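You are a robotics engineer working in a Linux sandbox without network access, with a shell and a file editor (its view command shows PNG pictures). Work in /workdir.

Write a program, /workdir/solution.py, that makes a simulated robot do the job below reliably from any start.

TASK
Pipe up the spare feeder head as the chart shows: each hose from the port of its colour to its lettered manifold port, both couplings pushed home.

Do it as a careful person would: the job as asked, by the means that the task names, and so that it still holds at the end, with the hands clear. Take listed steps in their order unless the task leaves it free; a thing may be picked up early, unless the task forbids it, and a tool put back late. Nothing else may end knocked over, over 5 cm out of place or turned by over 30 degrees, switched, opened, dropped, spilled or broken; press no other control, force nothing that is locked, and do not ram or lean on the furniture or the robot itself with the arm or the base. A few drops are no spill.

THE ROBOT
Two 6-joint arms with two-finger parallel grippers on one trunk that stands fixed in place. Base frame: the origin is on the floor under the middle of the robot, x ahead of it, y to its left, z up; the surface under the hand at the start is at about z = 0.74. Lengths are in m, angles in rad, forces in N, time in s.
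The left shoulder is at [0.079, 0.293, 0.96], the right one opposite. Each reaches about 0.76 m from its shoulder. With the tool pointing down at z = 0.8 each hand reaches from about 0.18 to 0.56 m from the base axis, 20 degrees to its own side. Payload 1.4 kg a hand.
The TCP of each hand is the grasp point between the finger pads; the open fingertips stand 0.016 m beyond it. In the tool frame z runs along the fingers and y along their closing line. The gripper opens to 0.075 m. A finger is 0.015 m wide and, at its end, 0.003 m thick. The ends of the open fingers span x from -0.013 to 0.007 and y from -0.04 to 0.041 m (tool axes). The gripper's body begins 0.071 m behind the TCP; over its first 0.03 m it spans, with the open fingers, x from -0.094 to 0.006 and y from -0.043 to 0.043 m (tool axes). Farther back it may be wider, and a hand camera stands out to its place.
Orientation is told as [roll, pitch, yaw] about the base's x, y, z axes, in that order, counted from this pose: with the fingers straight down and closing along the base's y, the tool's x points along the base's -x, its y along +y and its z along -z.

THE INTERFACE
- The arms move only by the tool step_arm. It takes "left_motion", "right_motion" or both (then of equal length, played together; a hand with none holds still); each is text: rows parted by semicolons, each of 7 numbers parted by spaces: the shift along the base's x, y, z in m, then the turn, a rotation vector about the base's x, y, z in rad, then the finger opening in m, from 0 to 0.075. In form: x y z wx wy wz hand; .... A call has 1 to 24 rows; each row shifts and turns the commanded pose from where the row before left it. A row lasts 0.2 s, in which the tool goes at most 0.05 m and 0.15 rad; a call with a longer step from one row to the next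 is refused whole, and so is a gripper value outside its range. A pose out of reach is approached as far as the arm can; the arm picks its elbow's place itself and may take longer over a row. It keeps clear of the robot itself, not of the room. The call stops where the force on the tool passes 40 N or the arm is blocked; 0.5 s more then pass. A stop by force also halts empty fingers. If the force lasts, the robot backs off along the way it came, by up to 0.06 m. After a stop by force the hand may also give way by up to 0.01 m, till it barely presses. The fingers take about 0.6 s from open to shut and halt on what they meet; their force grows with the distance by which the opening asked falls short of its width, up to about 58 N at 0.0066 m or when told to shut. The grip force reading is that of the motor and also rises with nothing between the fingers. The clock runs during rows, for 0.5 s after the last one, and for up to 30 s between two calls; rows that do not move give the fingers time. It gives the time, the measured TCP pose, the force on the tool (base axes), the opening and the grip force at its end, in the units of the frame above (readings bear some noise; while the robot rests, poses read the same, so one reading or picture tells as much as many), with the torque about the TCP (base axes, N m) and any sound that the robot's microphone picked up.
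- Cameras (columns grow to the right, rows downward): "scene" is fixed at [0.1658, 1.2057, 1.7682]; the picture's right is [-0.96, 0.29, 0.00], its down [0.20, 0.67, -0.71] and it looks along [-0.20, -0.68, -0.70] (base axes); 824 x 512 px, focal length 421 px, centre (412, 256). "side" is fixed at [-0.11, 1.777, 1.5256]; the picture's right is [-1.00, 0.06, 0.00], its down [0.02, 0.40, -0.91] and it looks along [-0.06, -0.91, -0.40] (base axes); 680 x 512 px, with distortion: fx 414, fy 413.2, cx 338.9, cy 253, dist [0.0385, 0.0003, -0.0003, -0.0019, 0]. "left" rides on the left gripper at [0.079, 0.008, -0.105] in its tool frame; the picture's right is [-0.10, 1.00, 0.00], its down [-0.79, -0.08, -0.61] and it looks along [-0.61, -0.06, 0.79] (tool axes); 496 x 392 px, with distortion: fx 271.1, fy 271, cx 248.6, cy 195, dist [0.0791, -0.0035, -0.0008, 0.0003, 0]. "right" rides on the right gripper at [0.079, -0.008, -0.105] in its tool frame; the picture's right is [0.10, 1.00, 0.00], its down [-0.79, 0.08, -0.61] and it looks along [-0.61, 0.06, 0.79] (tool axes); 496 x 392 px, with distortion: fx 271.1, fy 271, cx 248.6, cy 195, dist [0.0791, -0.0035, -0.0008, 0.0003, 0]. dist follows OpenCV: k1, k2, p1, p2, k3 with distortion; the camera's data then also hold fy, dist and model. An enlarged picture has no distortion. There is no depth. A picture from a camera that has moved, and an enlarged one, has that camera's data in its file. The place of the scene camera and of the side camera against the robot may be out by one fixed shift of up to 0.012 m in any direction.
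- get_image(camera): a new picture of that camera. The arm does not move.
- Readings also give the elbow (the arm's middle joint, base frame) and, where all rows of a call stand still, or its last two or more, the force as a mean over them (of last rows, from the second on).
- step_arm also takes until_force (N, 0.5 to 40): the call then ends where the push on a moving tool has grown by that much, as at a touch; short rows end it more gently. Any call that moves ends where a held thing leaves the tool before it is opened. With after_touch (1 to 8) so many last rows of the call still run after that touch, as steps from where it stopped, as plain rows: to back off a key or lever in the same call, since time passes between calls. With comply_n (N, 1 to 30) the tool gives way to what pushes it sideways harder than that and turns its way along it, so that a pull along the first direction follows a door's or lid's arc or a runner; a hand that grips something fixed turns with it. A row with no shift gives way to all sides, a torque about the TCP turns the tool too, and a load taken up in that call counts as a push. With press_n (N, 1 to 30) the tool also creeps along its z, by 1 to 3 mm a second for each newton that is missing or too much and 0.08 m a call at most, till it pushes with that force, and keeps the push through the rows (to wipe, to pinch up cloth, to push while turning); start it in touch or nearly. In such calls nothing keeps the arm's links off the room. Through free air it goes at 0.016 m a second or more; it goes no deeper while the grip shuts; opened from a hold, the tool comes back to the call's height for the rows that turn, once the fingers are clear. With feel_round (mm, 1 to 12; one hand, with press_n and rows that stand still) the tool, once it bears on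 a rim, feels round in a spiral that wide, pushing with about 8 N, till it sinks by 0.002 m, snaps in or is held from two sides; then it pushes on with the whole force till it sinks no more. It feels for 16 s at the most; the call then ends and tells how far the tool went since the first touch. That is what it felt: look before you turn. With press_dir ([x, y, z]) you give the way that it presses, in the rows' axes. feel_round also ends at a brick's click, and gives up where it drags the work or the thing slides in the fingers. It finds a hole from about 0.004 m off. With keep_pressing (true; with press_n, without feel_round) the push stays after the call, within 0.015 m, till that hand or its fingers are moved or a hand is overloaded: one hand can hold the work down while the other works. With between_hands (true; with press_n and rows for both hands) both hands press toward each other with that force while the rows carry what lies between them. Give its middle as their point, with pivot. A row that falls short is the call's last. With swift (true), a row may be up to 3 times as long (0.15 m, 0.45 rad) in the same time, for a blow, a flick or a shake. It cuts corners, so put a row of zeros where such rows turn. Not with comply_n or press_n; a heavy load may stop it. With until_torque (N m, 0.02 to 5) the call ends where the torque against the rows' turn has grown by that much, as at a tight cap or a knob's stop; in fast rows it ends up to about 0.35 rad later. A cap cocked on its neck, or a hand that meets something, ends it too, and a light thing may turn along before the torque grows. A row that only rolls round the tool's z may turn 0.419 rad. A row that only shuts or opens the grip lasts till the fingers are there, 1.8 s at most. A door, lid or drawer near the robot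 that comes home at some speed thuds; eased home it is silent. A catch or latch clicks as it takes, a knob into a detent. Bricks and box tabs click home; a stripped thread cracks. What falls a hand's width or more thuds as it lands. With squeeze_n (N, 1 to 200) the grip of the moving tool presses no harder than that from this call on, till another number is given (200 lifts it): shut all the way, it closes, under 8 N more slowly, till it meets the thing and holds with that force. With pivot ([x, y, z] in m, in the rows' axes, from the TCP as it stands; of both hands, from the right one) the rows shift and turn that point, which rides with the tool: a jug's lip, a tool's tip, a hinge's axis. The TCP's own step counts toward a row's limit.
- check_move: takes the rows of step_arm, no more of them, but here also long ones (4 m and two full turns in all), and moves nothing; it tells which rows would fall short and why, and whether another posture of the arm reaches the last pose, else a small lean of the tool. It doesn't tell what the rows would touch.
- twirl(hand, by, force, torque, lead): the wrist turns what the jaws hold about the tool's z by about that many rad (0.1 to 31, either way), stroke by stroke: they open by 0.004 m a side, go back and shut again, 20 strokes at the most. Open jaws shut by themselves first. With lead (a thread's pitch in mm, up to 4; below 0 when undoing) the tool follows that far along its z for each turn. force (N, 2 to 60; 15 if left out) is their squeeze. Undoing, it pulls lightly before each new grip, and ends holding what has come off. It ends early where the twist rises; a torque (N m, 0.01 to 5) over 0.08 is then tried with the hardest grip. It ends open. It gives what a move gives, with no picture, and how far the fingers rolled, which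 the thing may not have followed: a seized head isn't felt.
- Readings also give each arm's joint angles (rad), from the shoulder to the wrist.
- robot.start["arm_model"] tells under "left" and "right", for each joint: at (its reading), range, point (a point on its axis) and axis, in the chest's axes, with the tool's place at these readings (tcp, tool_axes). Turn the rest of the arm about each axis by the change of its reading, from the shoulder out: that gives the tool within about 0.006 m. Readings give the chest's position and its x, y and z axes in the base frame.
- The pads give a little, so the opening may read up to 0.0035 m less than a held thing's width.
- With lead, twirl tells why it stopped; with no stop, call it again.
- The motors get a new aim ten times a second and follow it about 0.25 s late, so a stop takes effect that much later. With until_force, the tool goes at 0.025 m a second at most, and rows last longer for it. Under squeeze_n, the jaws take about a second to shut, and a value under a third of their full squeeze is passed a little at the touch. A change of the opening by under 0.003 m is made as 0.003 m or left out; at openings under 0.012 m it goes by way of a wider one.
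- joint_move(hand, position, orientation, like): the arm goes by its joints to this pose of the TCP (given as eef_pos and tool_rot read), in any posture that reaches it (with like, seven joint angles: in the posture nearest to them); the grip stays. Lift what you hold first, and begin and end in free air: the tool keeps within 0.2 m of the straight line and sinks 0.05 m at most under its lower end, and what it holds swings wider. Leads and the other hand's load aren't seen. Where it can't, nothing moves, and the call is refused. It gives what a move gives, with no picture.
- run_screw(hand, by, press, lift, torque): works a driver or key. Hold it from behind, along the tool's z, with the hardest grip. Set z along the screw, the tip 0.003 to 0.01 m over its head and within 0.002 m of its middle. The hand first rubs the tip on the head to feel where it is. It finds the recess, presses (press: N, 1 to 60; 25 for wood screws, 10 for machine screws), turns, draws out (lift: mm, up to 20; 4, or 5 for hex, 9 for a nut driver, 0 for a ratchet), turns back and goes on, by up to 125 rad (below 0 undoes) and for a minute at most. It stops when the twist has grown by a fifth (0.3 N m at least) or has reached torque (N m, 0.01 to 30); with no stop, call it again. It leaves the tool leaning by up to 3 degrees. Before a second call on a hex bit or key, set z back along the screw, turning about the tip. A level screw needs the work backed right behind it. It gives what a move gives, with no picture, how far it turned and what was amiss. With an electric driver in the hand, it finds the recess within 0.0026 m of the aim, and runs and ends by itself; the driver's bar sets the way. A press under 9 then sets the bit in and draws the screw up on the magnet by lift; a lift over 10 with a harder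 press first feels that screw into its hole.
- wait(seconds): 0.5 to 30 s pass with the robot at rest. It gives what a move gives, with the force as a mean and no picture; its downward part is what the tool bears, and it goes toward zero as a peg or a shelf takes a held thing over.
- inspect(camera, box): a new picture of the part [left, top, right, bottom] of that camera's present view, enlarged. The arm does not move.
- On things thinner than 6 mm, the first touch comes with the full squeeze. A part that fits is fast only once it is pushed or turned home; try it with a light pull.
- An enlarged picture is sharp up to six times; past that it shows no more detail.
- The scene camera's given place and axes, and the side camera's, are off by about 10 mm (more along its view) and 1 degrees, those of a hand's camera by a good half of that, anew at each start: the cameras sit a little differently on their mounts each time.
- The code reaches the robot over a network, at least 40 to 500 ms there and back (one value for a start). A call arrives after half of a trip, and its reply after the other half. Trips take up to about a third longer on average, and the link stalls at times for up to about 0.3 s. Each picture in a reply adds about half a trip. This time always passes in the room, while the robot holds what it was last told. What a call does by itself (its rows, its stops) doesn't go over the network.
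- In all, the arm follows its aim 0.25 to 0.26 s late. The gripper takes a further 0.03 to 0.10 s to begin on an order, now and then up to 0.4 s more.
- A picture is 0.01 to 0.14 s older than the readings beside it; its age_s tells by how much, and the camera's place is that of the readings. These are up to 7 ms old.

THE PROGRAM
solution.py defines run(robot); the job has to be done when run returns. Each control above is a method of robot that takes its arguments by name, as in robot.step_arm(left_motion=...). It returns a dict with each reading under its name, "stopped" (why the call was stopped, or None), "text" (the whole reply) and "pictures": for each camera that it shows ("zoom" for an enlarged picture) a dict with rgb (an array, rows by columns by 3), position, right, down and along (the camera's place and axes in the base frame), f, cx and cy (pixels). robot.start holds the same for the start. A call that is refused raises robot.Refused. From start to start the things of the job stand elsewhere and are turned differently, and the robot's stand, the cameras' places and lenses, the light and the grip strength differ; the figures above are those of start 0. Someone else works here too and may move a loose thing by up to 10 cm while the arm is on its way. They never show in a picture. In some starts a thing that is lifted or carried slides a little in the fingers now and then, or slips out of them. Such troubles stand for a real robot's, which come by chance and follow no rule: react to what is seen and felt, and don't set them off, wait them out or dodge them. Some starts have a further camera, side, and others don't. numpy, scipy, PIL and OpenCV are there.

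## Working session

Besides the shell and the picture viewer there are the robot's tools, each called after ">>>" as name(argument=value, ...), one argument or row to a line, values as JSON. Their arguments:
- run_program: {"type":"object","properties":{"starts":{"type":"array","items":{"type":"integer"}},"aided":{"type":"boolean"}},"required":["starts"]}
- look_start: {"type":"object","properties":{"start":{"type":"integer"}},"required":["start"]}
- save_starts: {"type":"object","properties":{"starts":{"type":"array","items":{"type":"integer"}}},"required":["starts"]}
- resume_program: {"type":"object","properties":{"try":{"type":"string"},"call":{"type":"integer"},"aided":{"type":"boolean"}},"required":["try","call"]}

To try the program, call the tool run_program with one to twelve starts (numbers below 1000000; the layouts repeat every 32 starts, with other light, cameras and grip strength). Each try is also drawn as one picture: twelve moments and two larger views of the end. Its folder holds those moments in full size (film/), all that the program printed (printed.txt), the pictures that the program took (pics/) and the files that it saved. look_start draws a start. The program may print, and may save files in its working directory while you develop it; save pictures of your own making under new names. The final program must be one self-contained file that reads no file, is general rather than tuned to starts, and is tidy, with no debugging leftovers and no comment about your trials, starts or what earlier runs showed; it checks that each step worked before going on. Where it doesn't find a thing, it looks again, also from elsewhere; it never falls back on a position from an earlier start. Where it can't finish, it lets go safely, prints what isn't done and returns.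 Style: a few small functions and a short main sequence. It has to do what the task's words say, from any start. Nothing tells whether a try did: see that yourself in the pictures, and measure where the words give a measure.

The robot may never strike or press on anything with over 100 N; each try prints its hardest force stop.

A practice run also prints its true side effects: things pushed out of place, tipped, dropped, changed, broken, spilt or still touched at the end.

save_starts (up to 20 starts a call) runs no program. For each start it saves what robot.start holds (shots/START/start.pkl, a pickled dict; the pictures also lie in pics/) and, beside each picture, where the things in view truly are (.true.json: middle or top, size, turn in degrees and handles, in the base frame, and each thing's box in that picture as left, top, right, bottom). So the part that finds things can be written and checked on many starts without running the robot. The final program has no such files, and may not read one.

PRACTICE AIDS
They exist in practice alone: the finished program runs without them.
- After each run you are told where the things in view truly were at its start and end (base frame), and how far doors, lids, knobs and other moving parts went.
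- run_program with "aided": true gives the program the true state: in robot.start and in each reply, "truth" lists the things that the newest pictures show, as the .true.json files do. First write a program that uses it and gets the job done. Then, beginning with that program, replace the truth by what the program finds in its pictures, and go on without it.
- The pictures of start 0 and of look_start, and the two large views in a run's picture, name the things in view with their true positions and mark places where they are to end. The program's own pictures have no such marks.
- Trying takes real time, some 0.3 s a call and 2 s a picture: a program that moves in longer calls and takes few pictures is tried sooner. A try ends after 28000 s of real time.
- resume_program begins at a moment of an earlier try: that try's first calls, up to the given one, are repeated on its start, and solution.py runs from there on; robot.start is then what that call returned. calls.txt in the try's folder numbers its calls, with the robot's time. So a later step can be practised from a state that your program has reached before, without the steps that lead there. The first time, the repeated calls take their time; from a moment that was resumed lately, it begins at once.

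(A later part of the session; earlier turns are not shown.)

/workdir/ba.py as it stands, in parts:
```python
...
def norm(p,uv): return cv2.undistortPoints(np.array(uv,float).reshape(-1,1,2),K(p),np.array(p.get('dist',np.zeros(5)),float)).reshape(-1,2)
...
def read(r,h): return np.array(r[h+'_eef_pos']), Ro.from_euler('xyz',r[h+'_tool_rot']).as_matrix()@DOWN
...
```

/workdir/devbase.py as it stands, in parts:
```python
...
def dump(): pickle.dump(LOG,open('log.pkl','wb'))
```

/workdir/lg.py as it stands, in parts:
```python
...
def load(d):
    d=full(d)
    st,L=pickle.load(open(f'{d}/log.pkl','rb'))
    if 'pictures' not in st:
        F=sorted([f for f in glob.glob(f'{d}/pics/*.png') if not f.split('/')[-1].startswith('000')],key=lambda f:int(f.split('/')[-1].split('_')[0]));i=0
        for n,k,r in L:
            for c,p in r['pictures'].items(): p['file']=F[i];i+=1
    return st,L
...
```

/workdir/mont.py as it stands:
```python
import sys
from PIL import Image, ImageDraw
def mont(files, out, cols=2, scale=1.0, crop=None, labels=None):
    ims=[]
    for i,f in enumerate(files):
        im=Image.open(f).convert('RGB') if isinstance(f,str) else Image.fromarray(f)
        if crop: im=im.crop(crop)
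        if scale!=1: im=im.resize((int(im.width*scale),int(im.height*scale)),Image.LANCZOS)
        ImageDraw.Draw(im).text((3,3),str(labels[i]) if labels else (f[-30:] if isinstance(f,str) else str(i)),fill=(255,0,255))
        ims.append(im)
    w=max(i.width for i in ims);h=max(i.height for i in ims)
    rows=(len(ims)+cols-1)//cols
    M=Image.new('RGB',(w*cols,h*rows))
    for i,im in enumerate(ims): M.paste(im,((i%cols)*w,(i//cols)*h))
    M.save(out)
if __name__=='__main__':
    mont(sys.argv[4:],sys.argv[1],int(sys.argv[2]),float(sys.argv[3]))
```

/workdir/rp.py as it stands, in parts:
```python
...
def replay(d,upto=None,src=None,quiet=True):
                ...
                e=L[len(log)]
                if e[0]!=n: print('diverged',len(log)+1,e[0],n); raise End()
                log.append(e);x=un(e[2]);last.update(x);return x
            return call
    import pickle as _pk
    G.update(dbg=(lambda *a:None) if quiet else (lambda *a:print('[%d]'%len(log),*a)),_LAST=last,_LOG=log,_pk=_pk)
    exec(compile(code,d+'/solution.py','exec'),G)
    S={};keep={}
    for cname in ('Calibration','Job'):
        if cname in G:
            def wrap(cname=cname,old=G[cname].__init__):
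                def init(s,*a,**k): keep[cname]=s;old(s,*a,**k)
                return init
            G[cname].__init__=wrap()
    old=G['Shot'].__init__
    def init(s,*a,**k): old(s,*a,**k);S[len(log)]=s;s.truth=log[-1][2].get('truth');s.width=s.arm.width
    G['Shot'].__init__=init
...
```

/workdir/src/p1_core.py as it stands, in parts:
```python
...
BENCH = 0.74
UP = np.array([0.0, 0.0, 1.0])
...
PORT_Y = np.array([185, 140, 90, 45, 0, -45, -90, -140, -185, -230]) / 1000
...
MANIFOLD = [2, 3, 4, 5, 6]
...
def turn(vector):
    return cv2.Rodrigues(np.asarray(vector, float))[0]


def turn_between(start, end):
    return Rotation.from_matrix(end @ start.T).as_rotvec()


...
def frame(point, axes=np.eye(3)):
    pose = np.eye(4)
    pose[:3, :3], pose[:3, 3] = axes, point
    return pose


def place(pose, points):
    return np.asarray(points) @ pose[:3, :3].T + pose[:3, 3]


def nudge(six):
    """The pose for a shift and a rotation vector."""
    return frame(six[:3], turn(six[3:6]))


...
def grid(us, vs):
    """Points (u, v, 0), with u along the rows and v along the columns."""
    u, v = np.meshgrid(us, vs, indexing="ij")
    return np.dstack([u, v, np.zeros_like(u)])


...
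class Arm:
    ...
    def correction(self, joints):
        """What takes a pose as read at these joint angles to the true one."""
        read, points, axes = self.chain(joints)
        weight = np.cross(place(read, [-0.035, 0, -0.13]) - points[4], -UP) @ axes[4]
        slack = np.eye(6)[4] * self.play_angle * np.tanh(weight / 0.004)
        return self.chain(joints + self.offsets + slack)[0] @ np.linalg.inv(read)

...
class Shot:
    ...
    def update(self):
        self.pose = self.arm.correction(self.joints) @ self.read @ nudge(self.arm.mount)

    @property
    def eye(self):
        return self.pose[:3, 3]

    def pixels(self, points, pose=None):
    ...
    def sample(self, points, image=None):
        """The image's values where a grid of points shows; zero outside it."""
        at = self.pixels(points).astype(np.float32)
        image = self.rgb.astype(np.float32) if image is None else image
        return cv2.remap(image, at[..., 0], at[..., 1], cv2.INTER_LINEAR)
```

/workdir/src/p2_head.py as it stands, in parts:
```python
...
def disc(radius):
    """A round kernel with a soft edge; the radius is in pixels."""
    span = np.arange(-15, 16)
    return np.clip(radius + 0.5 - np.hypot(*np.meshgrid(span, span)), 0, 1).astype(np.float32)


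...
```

>>> run_program(
  starts=[4,7,16,19,22,27],
  aided=true,
)

```text
start 4: the program ran to its end; ended at 78 s after 51 calls; force stops 0; side effects: none; picture: runs/011_start4/film.png
truly, at the start (base frame, m): green hose middle [0.527, 0.571, 0.744]; green coupling middle [0.637, 0.636, 0.748], turned -73.0 degrees; green coupling middle [0.655, 0.578, 0.748], turned -73.0 degrees; red hose middle [0.315, 0.449, 0.744]; red coupling middle [0.439, 0.477, 0.748], turned -91.0 degrees; red coupling middle [0.438, 0.417, 0.748], turned -91.0 degrees; blue hose middle [0.651, 0.225, 0.744]; blue coupling middle [0.654, 0.098, 0.748], turned 168.0 degrees; blue coupling middle [0.596, 0.11, 0.748], turned 168.0 degrees; yellow hose middle [0.575, -0.079, 0.744]; yellow coupling middle [0.681, -0.008, 0.748], turned -70.0 degrees; yellow coupling middle [0.701, -0.065, 0.748], turned -70.0 degrees; white hose middle [0.52, -0.18, 0.744]; white coupling middle [0.634, -0.123, 0.748], turned -77.0 degrees; white coupling middle [0.647, -0.182, 0.748], turned -77.0 degrees; end cone middle [0.483, -0.555, 0.751], turned -90.0 degrees
truly, at the end (base frame, m): green hose middle [0.527, 0.571, 0.744]; green coupling middle [0.637, 0.636, 0.748], turned -73.0 degrees; green coupling middle [0.655, 0.578, 0.748], turned -73.0 degrees; red hose middle [0.315, 0.449, 0.744]; red coupling middle [0.439, 0.477, 0.748], turned -91.0 degrees; red coupling middle [0.438, 0.417, 0.748], turned -91.0 degrees; blue hose middle [0.651, 0.225, 0.744]; blue coupling middle [0.654, 0.098, 0.748], turned 168.0 degrees; blue coupling middle [0.596, 0.11, 0.748], turned 168.0 degrees; yellow hose middle [0.575, -0.079, 0.744]; yellow coupling middle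 [0.681, -0.008, 0.748], turned -70.0 degrees; yellow coupling middle [0.701, -0.065, 0.748], turned -70.0 degrees; white hose middle [0.52, -0.18, 0.744]; white coupling middle [0.634, -0.123, 0.748], turned -77.0 degrees; white coupling middle [0.647, -0.182, 0.748], turned -77.0 degrees; end cone middle [0.483, -0.555, 0.751], turned -90.0 degrees

start 7: the program ran to its end; ended at 79 s after 51 calls; force stops 0; side effects: none; picture: runs/011_start7/film.png
truly, at the start (base frame, m): green hose middle [0.553, 0.518, 0.744]; green coupling middle [0.68, 0.536, 0.748], turned -96.0 degrees; green coupling middle [0.674, 0.476, 0.748], turned -96.0 degrees; red hose middle [0.495, 0.376, 0.779]; red coupling middle [0.564, 0.463, 0.75], turned -34.0 degrees; red coupling middle [0.603, 0.397, 0.75], turned -37.0 degrees; blue hose middle [0.605, 0.194, 0.744]; blue coupling middle [0.664, 0.081, 0.748], turned -166.0 degrees; blue coupling middle [0.605, 0.067, 0.748], turned -166.0 degrees; yellow hose middle [0.517, -0.11, 0.744]; yellow coupling middle [0.621, -0.032, 0.748], turned -88.0 degrees; yellow coupling middle [0.623, -0.092, 0.748], turned -88.0 degrees; white hose middle [0.328, -0.261, 0.744]; white coupling middle [0.448, -0.219, 0.748], turned -84.0 degrees; white coupling middle [0.454, -0.278, 0.748], turned -84.0 degrees; end cone middle [0.483, -0.605, 0.751], turned -90.0 degrees
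truly, at the end (base frame, m): green hose middle [0.553, 0.518, 0.744]; green coupling middle [0.68, 0.536, 0.748], turned -96.0 degrees; green coupling middle [0.674, 0.476, 0.748], turned -96.0 degrees; red hose middle [0.495, 0.376, 0.779]; red coupling middle [0.564, 0.463, 0.75], turned -34.0 degrees; red coupling middle [0.603, 0.397, 0.75], turned -37.0 degrees; blue hose middle [0.605, 0.194, 0.744]; blue coupling middle [0.664, 0.081, 0.748], turned -166.0 degrees; blue coupling middle [0.605, 0.067, 0.748], turned -166.0 degrees; yellow hose middle [0.517, -0.11, 0.744]; yellow coupling middle [0.621, -0.032, 0.748], turned -88.0 degrees; yellow coupling middle [0.623, -0.092, 0.748], turned -88.0 degrees; white hose middle [0.328, -0.261, 0.744]; white coupling middle [0.448, -0.219, 0.748], turned -84.0 degrees; white coupling middle [0.454, -0.278, 0.748], turned -84.0 degrees; jogger pad middle [0.323, 0.685, 0.751], turned 0.0 degrees

start 16: the program ran to its end; ended at 81 s after 51 calls; force stops 0; side effects: none; picture: runs/011_start16/film.png
truly, at the start (base frame, m): green hose middle [0.361, 0.475, 0.744]; green coupling middle [0.459, 0.556, 0.748], turned -64.0 degrees; green coupling middle [0.486, 0.502, 0.748], turned -64.0 degrees; red hose middle [0.542, 0.399, 0.744]; red coupling middle [0.67, 0.396, 0.748], turned -105.0 degrees; red coupling middle [0.654, 0.338, 0.748], turned -105.0 degrees; blue hose middle [0.596, 0.177, 0.744]; blue coupling middle [0.645, 0.061, 0.748], turned -168.0 degrees; blue coupling middle [0.587, 0.048, 0.748], turned -168.0 degrees; yellow hose middle [0.321, -0.211, 0.744]; yellow coupling middle [0.441, -0.167, 0.748], turned -84.0 degrees; yellow coupling middle [0.447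, -0.226, 0.749], turned -83.0 degrees; white hose middle [0.494, -0.231, 0.744]; white coupling middle [0.62, -0.209, 0.748], turned -93.0 degrees; white coupling middle [0.616, -0.269, 0.748], turned -93.0 degrees; thumb nut middle [0.388, 0.596, 0.748], turned -90.0 degrees
truly, at the end (base frame, m): green hose middle [0.361, 0.475, 0.744]; green coupling middle [0.459, 0.556, 0.748], turned -64.0 degrees; green coupling middle [0.486, 0.502, 0.748], turned -64.0 degrees; red hose middle [0.542, 0.399, 0.744]; red coupling middle [0.67, 0.396, 0.748], turned -105.0 degrees; red coupling middle [0.654, 0.338, 0.748], turned -105.0 degrees; blue hose middle [0.596, 0.177, 0.744]; blue coupling middle [0.645, 0.061, 0.748], turned -168.0 degrees; blue coupling middle [0.587, 0.048, 0.748], turned -168.0 degrees; yellow hose middle [0.321, -0.211, 0.744]; yellow coupling middle [0.441, -0.167, 0.748], turned -84.0 degrees; yellow coupling middle [0.447, -0.226, 0.749], turned -83.0 degrees; white hose middle [0.494, -0.231, 0.744]; white coupling middle [0.62, -0.209, 0.748], turned -93.0 degrees; white coupling middle [0.616, -0.269, 0.748], turned -93.0 degrees; jogger pad middle [0.323, 0.635, 0.751], turned 0.0 degrees

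start 19: the program ran to its end; ended at 82 s after 53 calls; force stops 0; side effects: none; picture: runs/011_start19/film.png
truly, at the start (base frame, m): green hose middle [0.521, 0.469, 0.744]; green coupling middle [0.612, 0.558, 0.748], turned -60.0 degrees; green coupling middle [0.643, 0.506, 0.748], turned -60.0 degrees; red hose middle [0.482, 0.374, 0.761]; red coupling middle [0.594, 0.422, 0.749], turned -78.0 degrees; red coupling middle [0.607, 0.363, 0.749], turned -77.0 degrees; blue hose middle [0.596, 0.218, 0.744]; blue coupling middle [0.642, 0.1, 0.748], turned -172.0 degrees; blue coupling middle [0.583, 0.091, 0.748], turned -172.0 degrees; yellow hose middle [0.417, -0.115, 0.744]; yellow coupling middle [0.544, -0.125, 0.748], turned -108.0 degrees; yellow coupling middle [0.525, -0.182, 0.748], turned -108.0 degrees; white hose middle [0.491, -0.248, 0.744]; white coupling middle [0.603, -0.186, 0.748], turned -75.0 degrees; white coupling middle [0.618, -0.244, 0.748], turned -75.0 degrees; jogger pad middle [0.323, 0.685, 0.751], turned 0.0 degrees
truly, at the end (base frame, m): green hose middle [0.521, 0.469, 0.744]; green coupling middle [0.612, 0.558, 0.748], turned -60.0 degrees; green coupling middle [0.643, 0.506, 0.748], turned -60.0 degrees; red hose middle [0.482, 0.374, 0.761]; red coupling middle [0.594, 0.422, 0.749], turned -78.0 degrees; red coupling middle [0.607, 0.363, 0.749], turned -77.0 degrees; blue hose middle [0.596, 0.218, 0.744]; blue coupling middle [0.642, 0.1, 0.748], turned -172.0 degrees; blue coupling middle [0.583, 0.091, 0.748], turned -172.0 degrees; yellow hose middle [0.417, -0.115, 0.744]; yellow coupling middle [0.544, -0.125, 0.748], turned -108.0 degrees; yellow coupling middle [0.525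, -0.182, 0.748], turned -108.0 degrees; white hose middle [0.491, -0.248, 0.744]; white coupling middle [0.603, -0.186, 0.748], turned -75.0 degrees; white coupling middle [0.618, -0.244, 0.748], turned -75.0 degrees; jogger pad middle [0.323, 0.685, 0.751], turned 0.0 degrees

start 22: the program ran to its end; ended at 76 s after 53 calls; force stops 0; side effects: none; picture: runs/011_start22/film.png
truly, at the start (base frame, m): green hose middle [0.57, 0.576, 0.744]; green coupling middle [0.7, 0.553, 0.748], turned -123.0 degrees; green coupling middle [0.667, 0.502, 0.748], turned -123.0 degrees; red hose middle [0.513, 0.398, 0.749]; red coupling middle [0.611, 0.375, 0.749], turned -87.0 degrees; red coupling middle [0.612, 0.311, 0.749], turned -90.0 degrees; blue hose middle [0.613, 0.239, 0.744]; blue coupling middle [0.661, 0.121, 0.748], turned -172.0 degrees; blue coupling middle [0.602, 0.112, 0.748], turned -172.0 degrees; yellow hose middle [0.535, -0.129, 0.744]; yellow coupling middle [0.635, -0.044, 0.748], turned -62.0 degrees; yellow coupling middle [0.653, -0.095, 0.748], turned -58.0 degrees; white hose middle [0.608, -0.277, 0.746]; white coupling middle [0.714, -0.216, 0.748], turned 127.0 degrees; white coupling middle [0.722, -0.247, 0.751], turned 96.0 degrees; jogger pad middle [0.323, 0.685, 0.751], turned 0.0 degrees
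truly, at the end (base frame, m): green hose middle [0.57, 0.576, 0.744]; green coupling middle [0.7, 0.553, 0.748], turned -123.0 degrees; green coupling middle [0.667, 0.502, 0.748], turned -123.0 degrees; red hose middle [0.513, 0.398, 0.749]; red coupling middle [0.611, 0.375, 0.749], turned -87.0 degrees; red coupling middle [0.612, 0.311, 0.749], turned -90.0 degrees; blue hose middle [0.613, 0.239, 0.744]; blue coupling middle [0.661, 0.121, 0.748], turned -172.0 degrees; blue coupling middle [0.602, 0.112, 0.748], turned -172.0 degrees; yellow hose middle [0.535, -0.129, 0.744]; yellow coupling middle [0.635, -0.044, 0.748], turned -62.0 degrees; yellow coupling middle [0.653, -0.095, 0.748], turned -58.0 degrees; white hose middle [0.608, -0.277, 0.746]; white coupling middle [0.714, -0.216, 0.748], turned 127.0 degrees; white coupling middle [0.722, -0.247, 0.751], turned 96.0 degrees; jogger pad middle [0.323, 0.685, 0.751], turned 0.0 degrees

start 27: the program ran to its end; ended at 75 s after 51 calls; force stops 0; side effects: none; picture: runs/011_start27/film.png
truly, at the start (base frame, m): green hose middle [0.472, 0.478, 0.744]; green coupling middle [0.593, 0.525, 0.748], turned -82.0 degrees; green coupling middle [0.597, 0.464, 0.748], turned -82.0 degrees; red hose middle [0.333, 0.463, 0.746]; red coupling middle [0.459, 0.424, 0.749], turned -120.0 degrees; red coupling middle [0.411, 0.361, 0.748], turned -128.0 degrees; blue hose middle [0.605, 0.124, 0.744]; blue coupling middle [0.643, 0.002, 0.748], turned -176.0 degrees; blue coupling middle [0.583, -0.002, 0.748], turned -176.0 degrees; yellow hose middle [0.441, -0.189, 0.744]; yellow coupling middle [0.568, -0.176, 0.748], turned -98.0 degrees; yellow coupling middle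 [0.56, -0.235, 0.748], turned -98.0 degrees; white hose middle [0.432, -0.316, 0.744]; white coupling middle [0.556, -0.284, 0.748], turned -89.0 degrees; white coupling middle [0.556, -0.344, 0.748], turned -89.0 degrees; jogger pad middle [0.323, 0.635, 0.751], turned 0.0 degrees
truly, at the end (base frame, m): green hose middle [0.472, 0.478, 0.744]; green coupling middle [0.593, 0.525, 0.748], turned -82.0 degrees; green coupling middle [0.597, 0.464, 0.748], turned -82.0 degrees; red hose middle [0.333, 0.463, 0.746]; red coupling middle [0.459, 0.424, 0.749], turned -120.0 degrees; red coupling middle [0.411, 0.361, 0.748], turned -128.0 degrees; blue hose middle [0.605, 0.124, 0.744]; blue coupling middle [0.643, 0.002, 0.748], turned -176.0 degrees; blue coupling middle [0.583, -0.002, 0.748], turned -176.0 degrees; yellow hose middle [0.441, -0.189, 0.744]; yellow coupling middle [0.568, -0.176, 0.748], turned -98.0 degrees; yellow coupling middle [0.56, -0.235, 0.748], turned -98.0 degrees; white hose middle [0.432, -0.316, 0.744]; white coupling middle [0.556, -0.284, 0.748], turned -89.0 degrees; white coupling middle [0.556, -0.344, 0.748], turned -89.0 degrees; jogger pad middle [0.323, 0.635, 0.751], turned 0.0 degrees
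```

```bash
cd /workdir; cat > t9.py <<'EOF'
from rp import *
out=[];out2=[]
for d in (4,7,16,19,22,27):
    G,S,K,L=replay('011_start%d'%d);globals().update({k:v for k,v in G.items() if not k.startswith('__')})
    cal=K['Calibration']
    for s in S.values(): s.update()
    dbg=open('runs/011_start%d/dbg.txt'%d).read().split('\n')
    sv=[int(l[1:l.index(']')]) for l in dbg if 'survey' in l];cl=[int(l[1:l.index(']')]) for l in dbg if 'close' in l]
    print(d,cal.head[:3,3],np.degrees(turn_between(np.eye(3),cal.head[:3,:3])[2]).round(1),sv,cl,[l for l in dbg if 'reach' in l or 'False' in l])
    tr=[t for t in L[-1][2].get('truth',[])]
    tr=[e[2]['truth'] for e in L if e[1].get('camera')=='scene'][0]
    for s in S.values(): s.arm=None
    pickle.dump((cal.head,[vars(S[n]) for n in sv],[vars(S[n]) for n in cl],tr,[vars(S[n]) for n in sorted(S) if n not in sv+cl]),open('v/d%d.pkl'%d,'wb'))
    out+= [S[n].rgb for n in sv]; out2+=[S[n].rgb for n in cl]
mont(out[:18],'v/a.png',6,.55);mont(out2,'v/b.png',8,.42)
EOF
python t9.py
```

```text
4 [0.4655 0.2151 0.7799] -1.6 [17, 19, 21, 44, 46] [24, 26, 28, 49] ['[19] no reach 0.5 0.5']
7 [0.4796 0.1759 0.7799] 0.9 [17, 19, 21, 44, 46] [24, 26, 28, 49] ['[19] no reach 0.5 0.5']
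16 [0.4843 0.1162 0.78  ] -0.7 [17, 19, 42, 44] [22, 24, 26, 47, 49] ['[17] no reach 0.5 0.12180058784354647', '[17] no reach 0.5 0.5']
19 [0.4725 0.1697 0.7801] -0.1 [17, 19, 21, 44, 46] [24, 26, 28, 49, 51] ['[19] no reach 0.5 0.5']
22 [0.4612 0.1731 0.7799] 0.6 [17, 19, 21, 44, 46] [24, 26, 28, 49, 51] ['[19] no reach 0.5 0.5']
27 [0.4883 0.1267 0.7799] 0.6 [17, 19, 42, 44] [22, 24, 26, 47, 49] ['[17] no reach 0.5 0.11130903561516091', '[17] no reach 0.5 0.5']
```

View /workdir/v/a.png

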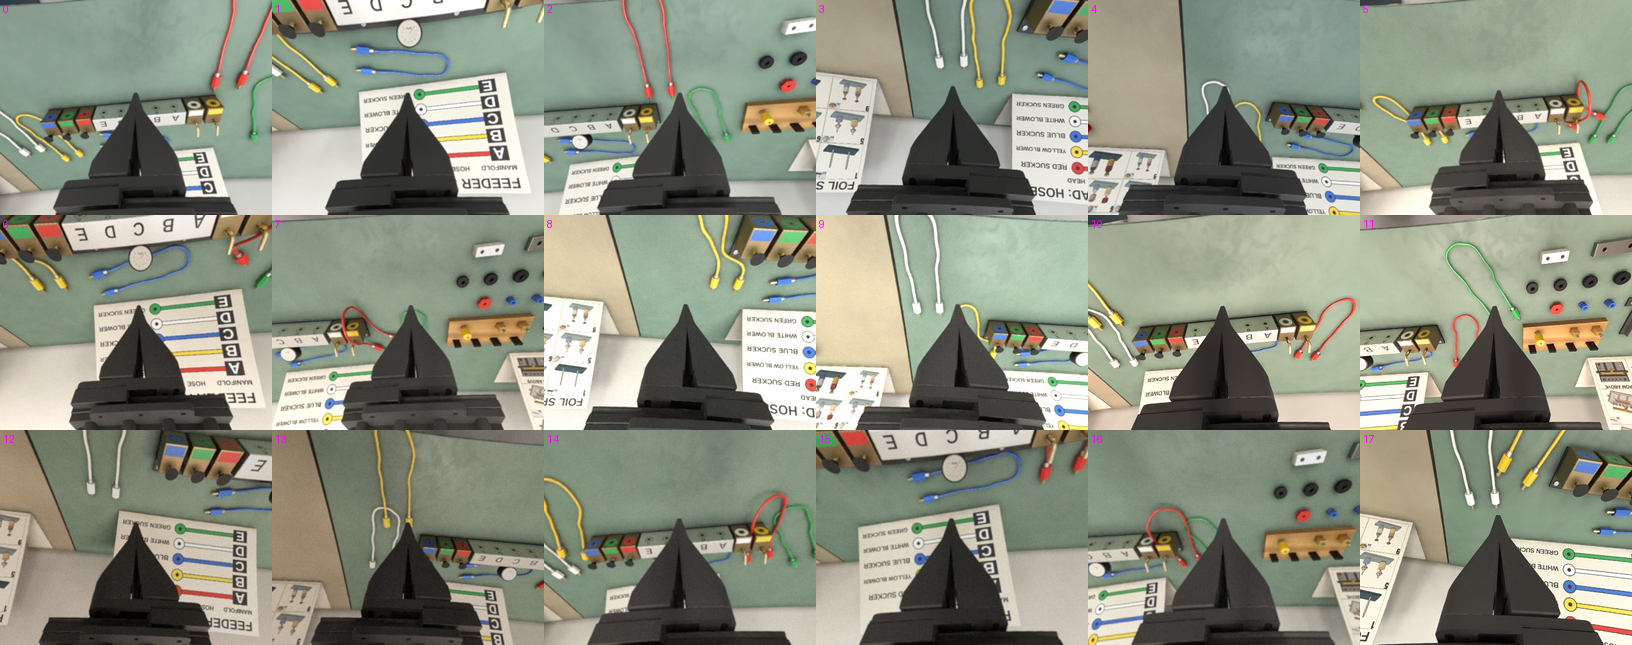

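View /workdir/v/b.png

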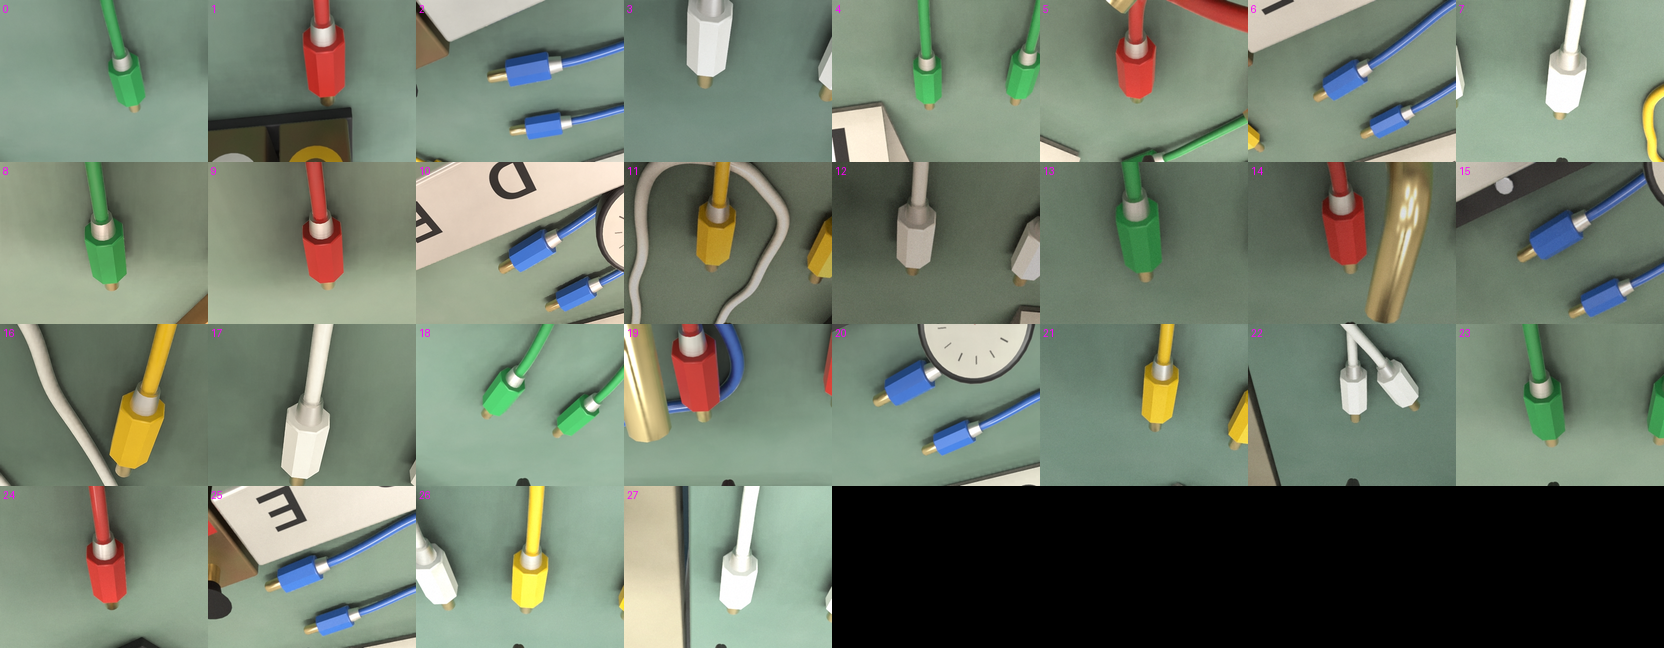

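```bash
cd /workdir; cat > off.py <<'EOF'
import pickle,numpy as np,cv2,glob,time
from mont import mont
np.set_printoptions(precision=3,suppress=True,linewidth=200)
def code(): return ''.join(open(f).read() for f in sorted(glob.glob('src/p*.py')))
def dbg(*a): pass
def mk(G,v):
    s=G['Shot'].__new__(G['Shot']);s.__dict__.update(v);return s
def data(G,d):
    head,sv,cl,tr,rest=pickle.load(open('v/d%d.pkl'%d,'rb'))
    return head,[mk(G,v) for v in sv],[mk(G,v) for v in cl],tr,[mk(G,v) for v in rest]
EOF
cat > t10.py <<'EOF'
from off import *
exec(code())
R={}
for d in (4,7,16,19,22,27):
    head,sv,cl,tr,rest=data(globals(),d)
    for s in sv:
        P=grid(np.arange(.26,.68,.01),np.arange(-.33,.6,.01))+[0,0,.74];im=s.sample(P);px=s.pixels(P)
        ok=(im.min(2)>0)&(px[...,1]<150)
        b=np.median(im[ok],0)
        for t in tr:
            if 'coupling' not in t['name']: continue
            p=np.array(t['centre']);u,v=s.pixels(p)
            if not(10<u<486 and 10<v<140): continue
            w=s.rgb[int(v)-12:int(v)+12,int(u)-12:int(u)+12].reshape(-1,3)/b
            if len(w)==0: continue
            dd=np.linalg.norm(w-w.mean(1,keepdims=True),axis=1) if 'white' not in t['name'] else w.mean(1)
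            c=np.median(w[dd>np.percentile(dd,85)],0)
            R.setdefault(t['name'],[]).append(c)
        R.setdefault('bench',[]).append(b/b[1])
        R.setdefault('tan',[]).append(np.median(s.sample(grid(np.arange(.4,.6,.01),np.arange(-.5,-.45,.01))+[0,0,.74]).reshape(-1,3),0)/b) if s.eye[1]<0 and s.eye[0]<.3 else 0
for k,v in R.items():
    v=np.array(v);c=v/v.mean(1,keepdims=True)-1
    h=np.degrees(np.arctan2((c[:,1]-c[:,2])*3**.5,2*c[:,0]-c[:,1]-c[:,2]))
    print(k,len(v),np.median(v,0),'hue',np.percentile(h,[0,15,50,85,100]).round(),'sat',np.percentile(np.linalg.norm(c,axis=1),[0,15,50,100]),'val',np.percentile(v.mean(1),[0,15,50,100]))
EOF
python t10.py
```

```text
bench 28 [0.888 1.    0.876] hue [ 78.  99. 114. 135. 139.] sat [0.096 0.099 0.108 0.127] val [0.909 0.918 0.922 0.94 ]
blue coupling 13 [0.615 0.869 1.622] hue [-135. -134. -133. -132.   17.] sat [0.356 0.694 0.713 0.78 ] val [0.98  1.001 1.037 1.114]
white coupling 7 [1.827 1.668 1.911] hue [-82. -82. -57. -49. -45.] sat [0.096 0.098 0.1   0.103] val [1.654 1.654 1.805 1.957]
tan 6 [1.291 1.071 1.01 ] hue [12. 12. 13. 13. 14.] sat [0.177 0.185 0.196 0.207] val [1.039 1.089 1.122 1.166]
green coupling 1 [0.529 1.106 0.694] hue [136. 136. 136. 136. 136.] sat [0.541 0.541 0.541 0.541] val [0.776 0.776 0.776 0.776]
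red coupling 6 [1.793 0.496 0.498] hue [-1. -0. -0.  1.  1.] sat [0.915 1.051 1.152 1.174] val [0.87  0.903 0.928 0.952]
yellow coupling 12 [1.825 1.394 0.529] hue [-98.  12.  42.  45.  45.] sat [0.014 0.447 0.724 0.796] val [1.005 1.142 1.247 1.86 ]
```

```bash
cd /workdir; cat > src/p3_see.py <<'EOF'

# ---------------------------------------------------------------- hoses and couplings

# Hue in degrees and saturation of each colour, after dividing by the bench's own colour.
HUES = {"red": (0, 1.1), "yellow": (43, 0.72), "green": (136, 0.52), "blue": (-133, 0.7)}
COLOURS = [*HUES, "white"]

# A coupling's frame has its origin in the shoulder that meets the port, and x along the stem.
STEM, BODY, FERRULE, HALF_WIDTH = 0.014, 0.028, 0.008, 0.008
HOSE_LENGTH, HOSE_RADIUS = 0.43, 0.0033
OCTAGON = np.array([[x, np.cos(a), np.sin(a)] for x in (0, -1) for a in np.radians(np.arange(22.5, 360, 45))])
BODY_CORNERS = OCTAGON * [BODY, HALF_WIDTH / 0.924, HALF_WIDTH / 0.924]

# Boxes in the head's frame: base plate, port blocks, the things on top of them.
HEAD_BOXES = np.array([[[-0.012, -0.255, -0.04], [0.075, 0.21, -0.03]], [[0, -0.25, -0.04], [0.05, 0.205, 0.026]],
                       [[0.03, -0.02, 0], [0.076, 0.02, 0.045]]]
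                      + [[[0.012, y - 0.012, 0], [0.062, y + 0.012, 0.052]] for y in np.delete(PORT_Y, MANIFOLD)])
SHUT_FINGERS = np.array([[0.009, y * half, z] for y in (-1, 1) for half, z in ((0.005, 0.019), (0.03, -0.058))])


def box_corners(box):
    return np.array(np.meshgrid(*np.transpose(box))).reshape(3, -1).T


def share(colour, image):
    """How much of this colour each pixel holds, from 0 to 1. In the image the bench is (1, 1, 1)."""
    light = image.mean(axis=-1) + 0.03
    red, green, blue = np.moveaxis(image, -1, 0) / light
    chroma = (2 * red - green - blue) / 6 ** 0.5 + 1j * (green - blue) / 2 ** 0.5
    if colour == "bench":
        return np.float32((abs(chroma) < 0.09) & (abs(light - 0.9) < 0.35))
    if colour == "white":
        return np.float32(np.clip((light - 1.1) / 0.4, 0, 1) * np.clip((0.3 - abs(chroma)) / 0.12, 0, 1))
    hue, full = HUES[colour]
    chroma = chroma * np.exp(-1j * np.radians(hue))
    return np.float32(np.clip(1.4 * (chroma.real - 1.8 * abs(chroma.imag)) / full - 0.1, 0, 1))


def fill_hull(image, points, value):
    cv2.fillConvexPoly(image, cv2.convexHull(np.int32(np.rint(np.clip(points, -9999, 9999)))), value)


def bench_colour(shot, tint):
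    """The colour of the bare bench in this picture: its known tint, as bright as it shows here."""
    pixels = shot.rgb[:len(shot.rgb) // 2:3, ::3].reshape(-1, 3) / tint
    light = pixels.mean(axis=1)
    plain = np.linalg.norm(pixels - light[:, None], axis=1) < 0.055 * light
    return np.float32(tint * np.median(light[plain] if plain.mean() > 0.05 else light))


class BenchMap:
    """The bench from above, put together from the best view of each spot."""
    STEP, CORNER = 0.0015, np.array([0.12, -0.44])
    POINTS = grid(np.arange(0.12, 0.80, STEP), np.arange(-0.44, 0.80, STEP)) + UP * (BENCH + 0.006)

    def __init__(self, boxes):
        self.boxes = boxes
        self.image = np.ones(self.POINTS.shape, np.float32)
        self.quality = np.zeros(self.POINTS.shape[:2], np.float32)

    def cells(self, points):
        return ((np.asarray(points)[..., :2] - self.CORNER) / self.STEP)[..., ::-1]

    def at(self, layer, points):
        cells = np.float32(self.cells(points))
        return cv2.remap(layer, cells.reshape(-1, cells.shape[-2], 2), None, cv2.INTER_LINEAR).reshape(cells.shape[:-1])

    def add(self, shot, tint):
        """Take in a picture made with the fingers shut."""
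        free = np.ones(shot.rgb.shape[:2], np.float32)
        fingers = shot.pixels(place(shot.tool, SHUT_FINGERS))
        fill_hull(free, fingers, 0)
        free[int(fingers[:, 1].max()) - 12:] = 0
        rays = shot.eye - self.POINTS
        quality = np.float32((shot.sample(self.POINTS, free) > 0.99) * rays[..., 2] / (rays ** 2).sum(axis=2) ** 1.5)
        for corners in self.boxes:
            stretch = (shot.eye[2] - self.POINTS[0, 0, 2]) / np.maximum(shot.eye[2] - corners[:, 2:], 0.01)
            fill_hull(quality, self.cells(shot.eye + (corners - shot.eye) * stretch), 0)
        better = quality > self.quality
        self.image[better] = (shot.sample(self.POINTS) / bench_colour(shot, tint))[better]
        self.quality[better] = quality[better]

    def layer(self, colour):
        """Where this colour shows with bare bench round it."""
        known = np.float32(self.quality > 0)
        ground = cv2.blur(share("bench", self.image) * known, (33, 33)) > 0.3 * cv2.blur(known, (33, 33))
        return share(colour, self.image) * ground

    def couplings(self, colour):
        """Poses of the couplings of this colour, the clearest first."""
        layer, span = self.layer(colour), np.arange(-24, 25) * self.STEP
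        scores = []
        for yaw in np.radians(np.arange(0, 360, 10)):
            along, across, _ = np.abs(np.moveaxis(local := grid(span, span) @ turn(UP * yaw), -1, 0))
            body = (along < 0.012) & (across < 0.007)
            beside = (along < 0.016) & (abs(across - 0.016) < 0.004)
            ahead = (abs(local[..., 0] - 0.029) < 0.006) & (across < 0.01)
            hose = (abs(local[..., 0] + 0.031) < 0.005) & (across < 0.004)
            kernel = body / body.sum() - 0.6 * beside / beside.sum() - 0.3 * ahead / ahead.sum() + 0.3 * hose / hose.sum()
            scores.append(cv2.filter2D(layer, -1, np.float32(kernel)))
        thick = cv2.dilate(cv2.erode(cv2.blur(layer, (3, 3)), np.uint8(disc(3.2) > 0.5)), np.ones((5, 5))) > 0.45
        best, found = np.max(scores, axis=0) * thick, []
        while best.max() > 0.6 and len(found) < 8:
            row, col = np.unravel_index(best.argmax(), best.shape)
            yaw = np.radians(10 * np.argmax([score[row, col] for score in scores]))
            centre = np.r_[self.POINTS[row, col, :2], BENCH + HALF_WIDTH]
            pose = frame(centre, turn(UP * yaw)) @ frame([BODY / 2, 0, 0])
            cv2.circle(best, (int(col), int(row)), 10, 0, -1)
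            hose = self.follow(layer, pose)
            dbg('cand', colour, centre, np.degrees(yaw).round(), scores[round(np.degrees(yaw) / 10)][row, col], len(hose))
            found.append((pose, hose))
        return found

    def follow(self, layer, coupling):
        """Points 6 mm apart along the hose that leaves this coupling."""
        point, heading = complex(*place(coupling, [-BODY - FERRULE, 0, 0])[:2]), -complex(*coupling[:2, 0])
        bends = np.radians(np.arange(-36, 37, 3))
        paths, best = [(0.0, heading, [point])], (0.0, [point])
        for _ in range(round(HOSE_LENGTH / 0.006)):
            headings = np.outer([path[1] for path in paths], np.exp(1j * bends))
            ends = np.array([path[2][-1] for path in paths])[:, None] + 0.006 * headings
            gain = self.at(layer, np.dstack([ends.real, ends.imag])) - 0.3 - 1.2 * bends ** 2
            scores = np.array([path[0] for path in paths])[:, None] + gain
            order = np.transpose(np.unravel_index(np.argsort(-scores, axis=None)[:60], scores.shape))
            paths = [(scores[i, k], headings[i, k], paths[i][2] + [ends[i, k]]) for i, k in order]
            if paths[0][0] > best[0]:
                best = paths[0][0], paths[0][2]
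            if paths[0][0] < best[0] - 2.0:
                break
        return np.c_[np.real(best[1]), np.imag(best[1]), np.full(len(best[1]), BENCH + HOSE_RADIUS)]
EOF
python - <<'EOF'
s=open('/workdir/src/p1_core.py').read()
s=s.replace('''        self.pose = self.arm.correction(self.joints) @ self.read @ nudge(self.arm.mount)
''','''        correction = self.arm.correction(self.joints)
        self.pose, self.tool = correction @ self.read @ nudge(self.arm.mount), correction @ self.tool_read
''')
open('/workdir/src/p1_core.py','w').write(s)
s=open('/workdir/t9.py').read().replace("G,S,K,L=replay('011_start%d'%d);","G,S,K,L=replay('011_start%d'%d);").replace("for s in S.values(): s.arm=None","for s in S.values(): s.tool=s.arm.correction(s.joints)@s.tool_read; s.side=s.arm.side\n    for s in S.values(): s.arm=None")
open('/workdir/t9.py','w').write(s)
EOF
python t9.py >/dev/null
cat > t11.py <<'EOF'
from off import *
exec(code())
out=[]
def dbg(*a): C.append(a)
for d in (4,7,16,19,22,27):
    head,sv,cl,tr,rest=data(globals(),d)
    tint={}
    for s in rest:
        if s.side not in tint: c=np.median(s.rgb[60:190].reshape(-1,3),0);tint[s.side]=c/c.mean()
    m=BenchMap([place(head,box_corners(b)) for b in HEAD_BOXES]);t=time.time()
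    for s in sv: m.add(s,tint[s.side])
    t1=time.time();im=np.uint8(np.clip(m.image*110*(m.quality>0)[...,None],0,255)).copy()
    for col in COLOURS:
        C=[]
        for (p,h),c in zip(m.couplings(col),C):
            e=[np.linalg.norm(np.array(t['centre'][:2])-place(p,[-.011,0,0])[:2]) for t in tr if t['name']==col+' coupling']
            if min(e)>.02 or c[4]<.85 or c[5]<50: print(d,*c[1:],'FALSE' if min(e)>.02 else '')
            cv2.arrowedLine(im,*[tuple(int(v) for v in m.cells(place(p,[x,0,0]))) for x in (-.014,.03)],(255,0,255),1)
            for q in m.cells(h): cv2.circle(im,(int(round(q[0])),int(round(q[1]))),1,(0,0,0),-1)
    out.append(im[::-1,::-1])
print(t1-t,time.time()-t1)
mont(out,'v/a.png',2)
EOF
python t11.py
```

```text
4 red [0.435 0.471 0.748] 0.0 1.2094836 28 
4 red [0.434 0.409 0.748] 0.0 1.2084645 29 
4 red [0.452 0.75  0.748] 230.0 0.9358426 3 FALSE
4 red [0.468 0.768 0.748] 50.0 0.91374344 3 FALSE
4 red [0.449 0.405 0.748] 340.0 0.77658784 32 
4 red [0.453 0.765 0.748] 50.0 0.64526397 1 FALSE
4 red [0.467 0.753 0.748] 40.0 0.63769436 1 FALSE
4 red [0.42  0.417 0.748] 150.0 0.6211026 3 FALSE
4 yellow [ 0.702 -0.077  0.748] 0.0 0.80362576 73 
4 yellow [ 0.683 -0.017  0.748] 30.0 0.78969926 73 
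4 yellow [ 0.485 -0.141  0.748] 180.0 0.77055657 36 FALSE
4 green [0.651 0.565 0.748] 20.0 1.0992796 33 
4 green [0.665 0.573 0.748] 40.0 0.72769934 37 
4 green [0.641 0.553 0.748] 220.0 0.7216942 3 FALSE
4 blue [0.641 0.087 0.748] 260.0 1.1464945 73 FALSE
4 blue [0.648 0.073 0.748] 290.0 0.65813214 3 FALSE
4 blue [0.633 0.1   0.748] 120.0 0.6420462 3 FALSE
4 blue [0.581 0.117 0.748] 100.0 0.6293163 2 
4 white [ 0.63  -0.197  0.748] 10.0 1.2356552 39 FALSE
4 white [ 0.618 -0.137  0.748] 10.0 1.2167038 26 FALSE
4 white [0.329 0.753 0.748] 80.0 1.1774999 3 FALSE
4 white [0.797 0.493 0.748] 20.0 1.1391352 73 FALSE
4 white [0.329 0.733 0.748] 260.0 1.118236 3 FALSE
4 white [0.734 0.037 0.748] 160.0 1.0997778 8 FALSE
4 white [0.716 0.454 0.748] 210.0 1.0993621 13 FALSE
4 white [0.762 0.025 0.748] 180.0 1.0168722 3 FALSE
7 red [0.56  0.466 0.748] 60.0 1.2396615 26 
7 red [0.608 0.412 0.748] 50.0 1.1873213 8 
7 red [0.44  0.712 0.748] 220.0 0.86425745 2 FALSE
7 red [0.57  0.478 0.748] 40.0 0.8606931 7 
7 red [0.455 0.724 0.748] 40.0 0.8511957 2 FALSE
7 red [0.546 0.439 0.748] 250.0 0.8203513 6 FALSE
7 red [0.449 0.376 0.748] 210.0 0.7887169 25 FALSE
7 red [0.6   0.399 0.748] 50.0 0.76224184 5 
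7 yellow [ 0.626 -0.029  0.748] 0.0 1.0114738 5 
7 yellow [ 0.642 -0.083  0.748] 20.0 0.7524923 68 FALSE
7 yellow [ 0.609 -0.03   0.748] 190.0 0.74714035 3 
7 yellow [ 0.639 -0.021  0.748] 20.0 0.7391792 8 FALSE
7 yellow [ 0.461 -0.164  0.748] 200.0 0.6972872 32 FALSE
7 yellow [ 0.482 -0.155  0.748] 20.0 0.6485748 37 FALSE
7 green [0.674 0.487 0.748] 0.0 1.0730181 35 
7 green [0.672 0.538 0.748] 0.0 1.0695511 18 
7 green [0.686 0.546 0.748] 30.0 0.9015355 4 
7 green [0.66  0.528 0.748] 210.0 0.89212954 3 FALSE
7 green [0.66  0.48  0.748] 210.0 0.85222906 3 
7 green [0.687 0.495 0.748] 30.0 0.8120144 4 FALSE
7 blue [0.611 0.076 0.748] 290.0 1.1854424 10 
7 blue [0.444 0.781 0.748] 250.0 1.1607242 1 FALSE
7 blue [0.453 0.795 0.748] 290.0 0.97692925 1 FALSE
7 blue [0.618 0.063 0.748] 310.0 0.74884635 3 
7 blue [0.659 0.102 0.748] 130.0 0.6894135 3 FALSE
7 white [0.318 0.706 0.748] 100.0 1.1561927 3 FALSE
7 white [0.32  0.688 0.748] 280.0 1.1527815 3 FALSE
7 white [0.729 0.034 0.748] 160.0 1.1309917 10 FALSE
7 white [0.798 0.499 0.748] 20.0 1.121924 73 FALSE
7 white [0.704 0.444 0.748] 220.0 1.0938067 16 FALSE
7 white [0.797 0.015 0.748] 190.0 1.0300249 1 FALSE
7 white [0.722 0.048 0.748] 280.0 0.9936771 73 FALSE
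7 white [ 0.459 -0.273  0.748] 10.0 0.987553 30 
16 red [0.663 0.327 0.748] 0.0 1.0327541 43 
16 red [0.647 0.325 0.748] 180.0 0.8940565 3 
16 red [0.464 0.655 0.748] 200.0 0.8342899 1 FALSE
16 red [0.477 0.663 0.748] 30.0 0.82880294 2 FALSE
16 red [0.692 0.382 0.748] 0.0 0.7785825 4 FALSE
16 red [0.662 0.381 0.748] 190.0 0.70211375 3 
16 yellow [ 0.449 -0.23   0.748] 10.0 1.1121206 30 
16 yellow [ 0.438 -0.17   0.748] 10.0 0.8658879 30 
16 yellow [ 0.464 -0.231  0.748] 350.0 0.6970507 33 FALSE
16 blue [0.65  0.06  0.748] 280.0 1.1460885 32 
16 blue [0.468 0.781 0.748] 240.0 1.1204963 1 FALSE
16 blue [0.473 0.726 0.748] 40.0 0.96961325 1 FALSE
16 blue [0.477 0.795 0.748] 290.0 0.9629936 1 FALSE
16 blue [0.641 0.097 0.748] 120.0 0.8777459 6 FALSE
16 blue [0.638 0.112 0.748] 280.0 0.8064887 23 FALSE
16 blue [0.591 0.061 0.748] 290.0 0.79352564 9 
16 blue [0.647 0.045 0.748] 250.0 0.7822742 3 
16 white [ 0.696 -0.201  0.748] 180.0 1.1801957 15 FALSE
16 white [ 0.75  -0.203  0.748] 0.0 1.1780627 8 FALSE
16 white [ 0.765 -0.207  0.748] 0.0 1.1288854 11 FALSE
16 white [0.341 0.63  0.748] 260.0 1.1239353 3 FALSE
16 white [0.341 0.648 0.748] 80.0 1.1223034 3 FALSE
16 white [ 0.735 -0.204  0.748] 0.0 1.0955373 6 FALSE
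19 red [0.603 0.361 0.748] 10.0 1.1289324 4 
19 red [0.596 0.423 0.748] 90.0 0.93799615 9 
19 red [0.444 0.705 0.748] 220.0 0.89255434 2 FALSE
19 red [0.461 0.718 0.748] 40.0 0.86872804 2 FALSE
19 red [0.617 0.369 0.748] 30.0 0.85664487 3 
19 red [0.468 0.705 0.748] 340.0 0.6063475 3 FALSE
19 yellow [ 0.555 -0.161  0.748] 340.0 1.2241644 7 FALSE
19 yellow [ 0.581 -0.101  0.748] 340.0 1.1844555 5 FALSE
19 yellow [ 0.596 -0.102  0.748] 0.0 0.90268564 3 FALSE
19 yellow [ 0.57  -0.162  0.748] 0.0 0.8557604 3 FALSE
19 yellow [ 0.566 -0.099  0.748] 180.0 0.8213191 3 FALSE
19 yellow [ 0.485 -0.177  0.748] 340.0 0.7980776 10 FALSE
19 yellow [ 0.54  -0.159  0.748] 180.0 0.7830061 3 FALSE
19 green [0.641 0.504 0.748] 30.0 1.0859023 26 
19 green [0.653 0.514 0.748] 50.0 0.6349594 29 
19 blue [0.579 0.09  0.748] 280.0 1.1794964 5 
19 blue [0.455 0.781 0.748] 260.0 1.1284761 1 FALSE
19 blue [0.734 0.168 0.748] 40.0 0.81871706 3 FALSE
19 blue [0.444 0.769 0.748] 230.0 0.73749745 2 FALSE
19 blue [0.711 0.151 0.748] 220.0 0.68497944 4 FALSE
19 blue [0.588 0.076 0.748] 310.0 0.679662 3 
19 blue [0.65  0.085 0.748] 310.0 0.6707662 3 
19 white [ 0.66  -0.231  0.748] 10.0 1.2311246 50 FALSE
19 white [ 0.648 -0.17   0.748] 10.0 1.2293243 23 FALSE
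19 white [0.321 0.702 0.748] 90.0 1.1815909 3 FALSE
19 white [0.321 0.685 0.748] 270.0 1.1742786 3 FALSE
19 white [0.705 0.111 0.748] 90.0 1.1540109 16 FALSE
19 white [0.72  0.007 0.748] 180.0 1.1461085 10 FALSE
19 white [ 0.797 -0.171  0.748] 340.0 1.1173997 40 FALSE
19 white [0.696 0.276 0.748] 200.0 1.1134742 15 FALSE
22 red [0.597 0.313 0.748] 0.0 1.2253077 6 
22 red [0.425 0.706 0.748] 220.0 0.860652 2 FALSE
22 red [0.441 0.72  0.748] 40.0 0.8450554 2 FALSE
22 red [0.605 0.384 0.748] 30.0 0.83360124 73 
22 red [0.582 0.31  0.748] 200.0 0.76824385 2 FALSE
22 red [0.578 0.369 0.748] 210.0 0.72506875 3 FALSE
22 red [0.611 0.321 0.748] 20.0 0.66781294 3 
22 yellow [ 0.657 -0.083  0.748] 20.0 0.7927046 73 
22 yellow [ 0.468 -0.188  0.748] 200.0 0.79058003 34 FALSE
22 yellow [ 0.638 -0.032  0.748] 40.0 0.773162 73 
22 yellow [ 0.629 -0.095  0.748] 200.0 0.7241033 3 FALSE
22 green [0.662 0.547 0.748] 200.0 0.9830491 3 FALSE
22 green [0.683 0.558 0.748] 20.0 0.94291246 3 
22 green [0.641 0.502 0.748] 220.0 0.93418884 11 FALSE
22 green [0.654 0.51  0.748] 20.0 0.8851062 3 
22 green [0.627 0.495 0.748] 200.0 0.83867097 3 FALSE
22 blue [0.587 0.114 0.748] 280.0 1.2045617 40 
22 blue [0.645 0.124 0.748] 280.0 1.1527466 28 
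22 blue [0.432 0.781 0.748] 250.0 1.1495047 1 FALSE
22 blue [0.423 0.768 0.748] 230.0 0.6935267 3 FALSE
22 blue [0.656 0.112 0.748] 310.0 0.67527676 3 
22 white [0.795 0.426 0.748] 20.0 1.1602765 73 FALSE
22 white [0.303 0.702 0.748] 80.0 1.1513674 3 FALSE
22 white [0.303 0.684 0.748] 280.0 1.1461222 3 FALSE
22 white [0.729 0.396 0.748] 210.0 1.1206676 10 FALSE
22 white [ 0.714 -0.009  0.748] 280.0 1.0845357 73 FALSE
22 white [0.72  0.382 0.748] 90.0 0.99494535 64 FALSE
27 red [0.449 0.666 0.748] 200.0 0.8434897 1 FALSE
27 red [0.462 0.673 0.748] 30.0 0.8282286 2 FALSE
27 yellow [ 0.591 -0.236  0.748] 340.0 0.7631446 3 FALSE
27 yellow [ 0.599 -0.173  0.748] 10.0 0.7553726 73 FALSE
27 yellow [ 0.483 -0.225  0.748] 180.0 0.7207686 16 FALSE
27 green [0.602 0.462 0.748] 10.0 1.1275069 37 
27 green [0.588 0.454 0.748] 210.0 0.81375664 3 
27 green [0.615 0.469 0.748] 30.0 0.7960801 4 FALSE
27 blue [0.656 0.012 0.748] 280.0 1.1662288 29 
27 blue [0.456 0.736 0.748] 40.0 0.9694974 1 FALSE
27 blue [0.453 0.799 0.748] 90.0 0.9480475 11 FALSE
27 blue [0.65  0.049 0.748] 90.0 0.84182155 7 FALSE
27 blue [ 0.647 -0.002  0.748] 240.0 0.76138335 3 
27 blue [0.45  0.784 0.748] 270.0 0.66898584 1 FALSE
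27 blue [0.444 0.726 0.748] 220.0 0.65253943 2 FALSE
27 blue [0.663 0.025 0.748] 60.0 0.6516688 3 FALSE
27 white [ 0.701 -0.164  0.748] 270.0 1.285015 73 FALSE
27 white [ 0.575 -0.344  0.748] 0.0 1.2565063 73 FALSE
27 white [ 0.573 -0.282  0.748] 0.0 1.2431295 73 FALSE
27 white [0.327 0.637 0.748] 280.0 1.1523546 3 FALSE
27 white [0.327 0.657 0.748] 80.0 1.1516223 3 FALSE
27 white [0.795 0.283 0.748] 30.0 1.1281626 73 FALSE
27 white [0.731 0.231 0.748] 80.0 1.1036901 66 FALSE
27 white [ 0.699 -0.149  0.748] 270.0 1.0711751 73 FALSE
0.3108980655670166 3.2349064350128174
```

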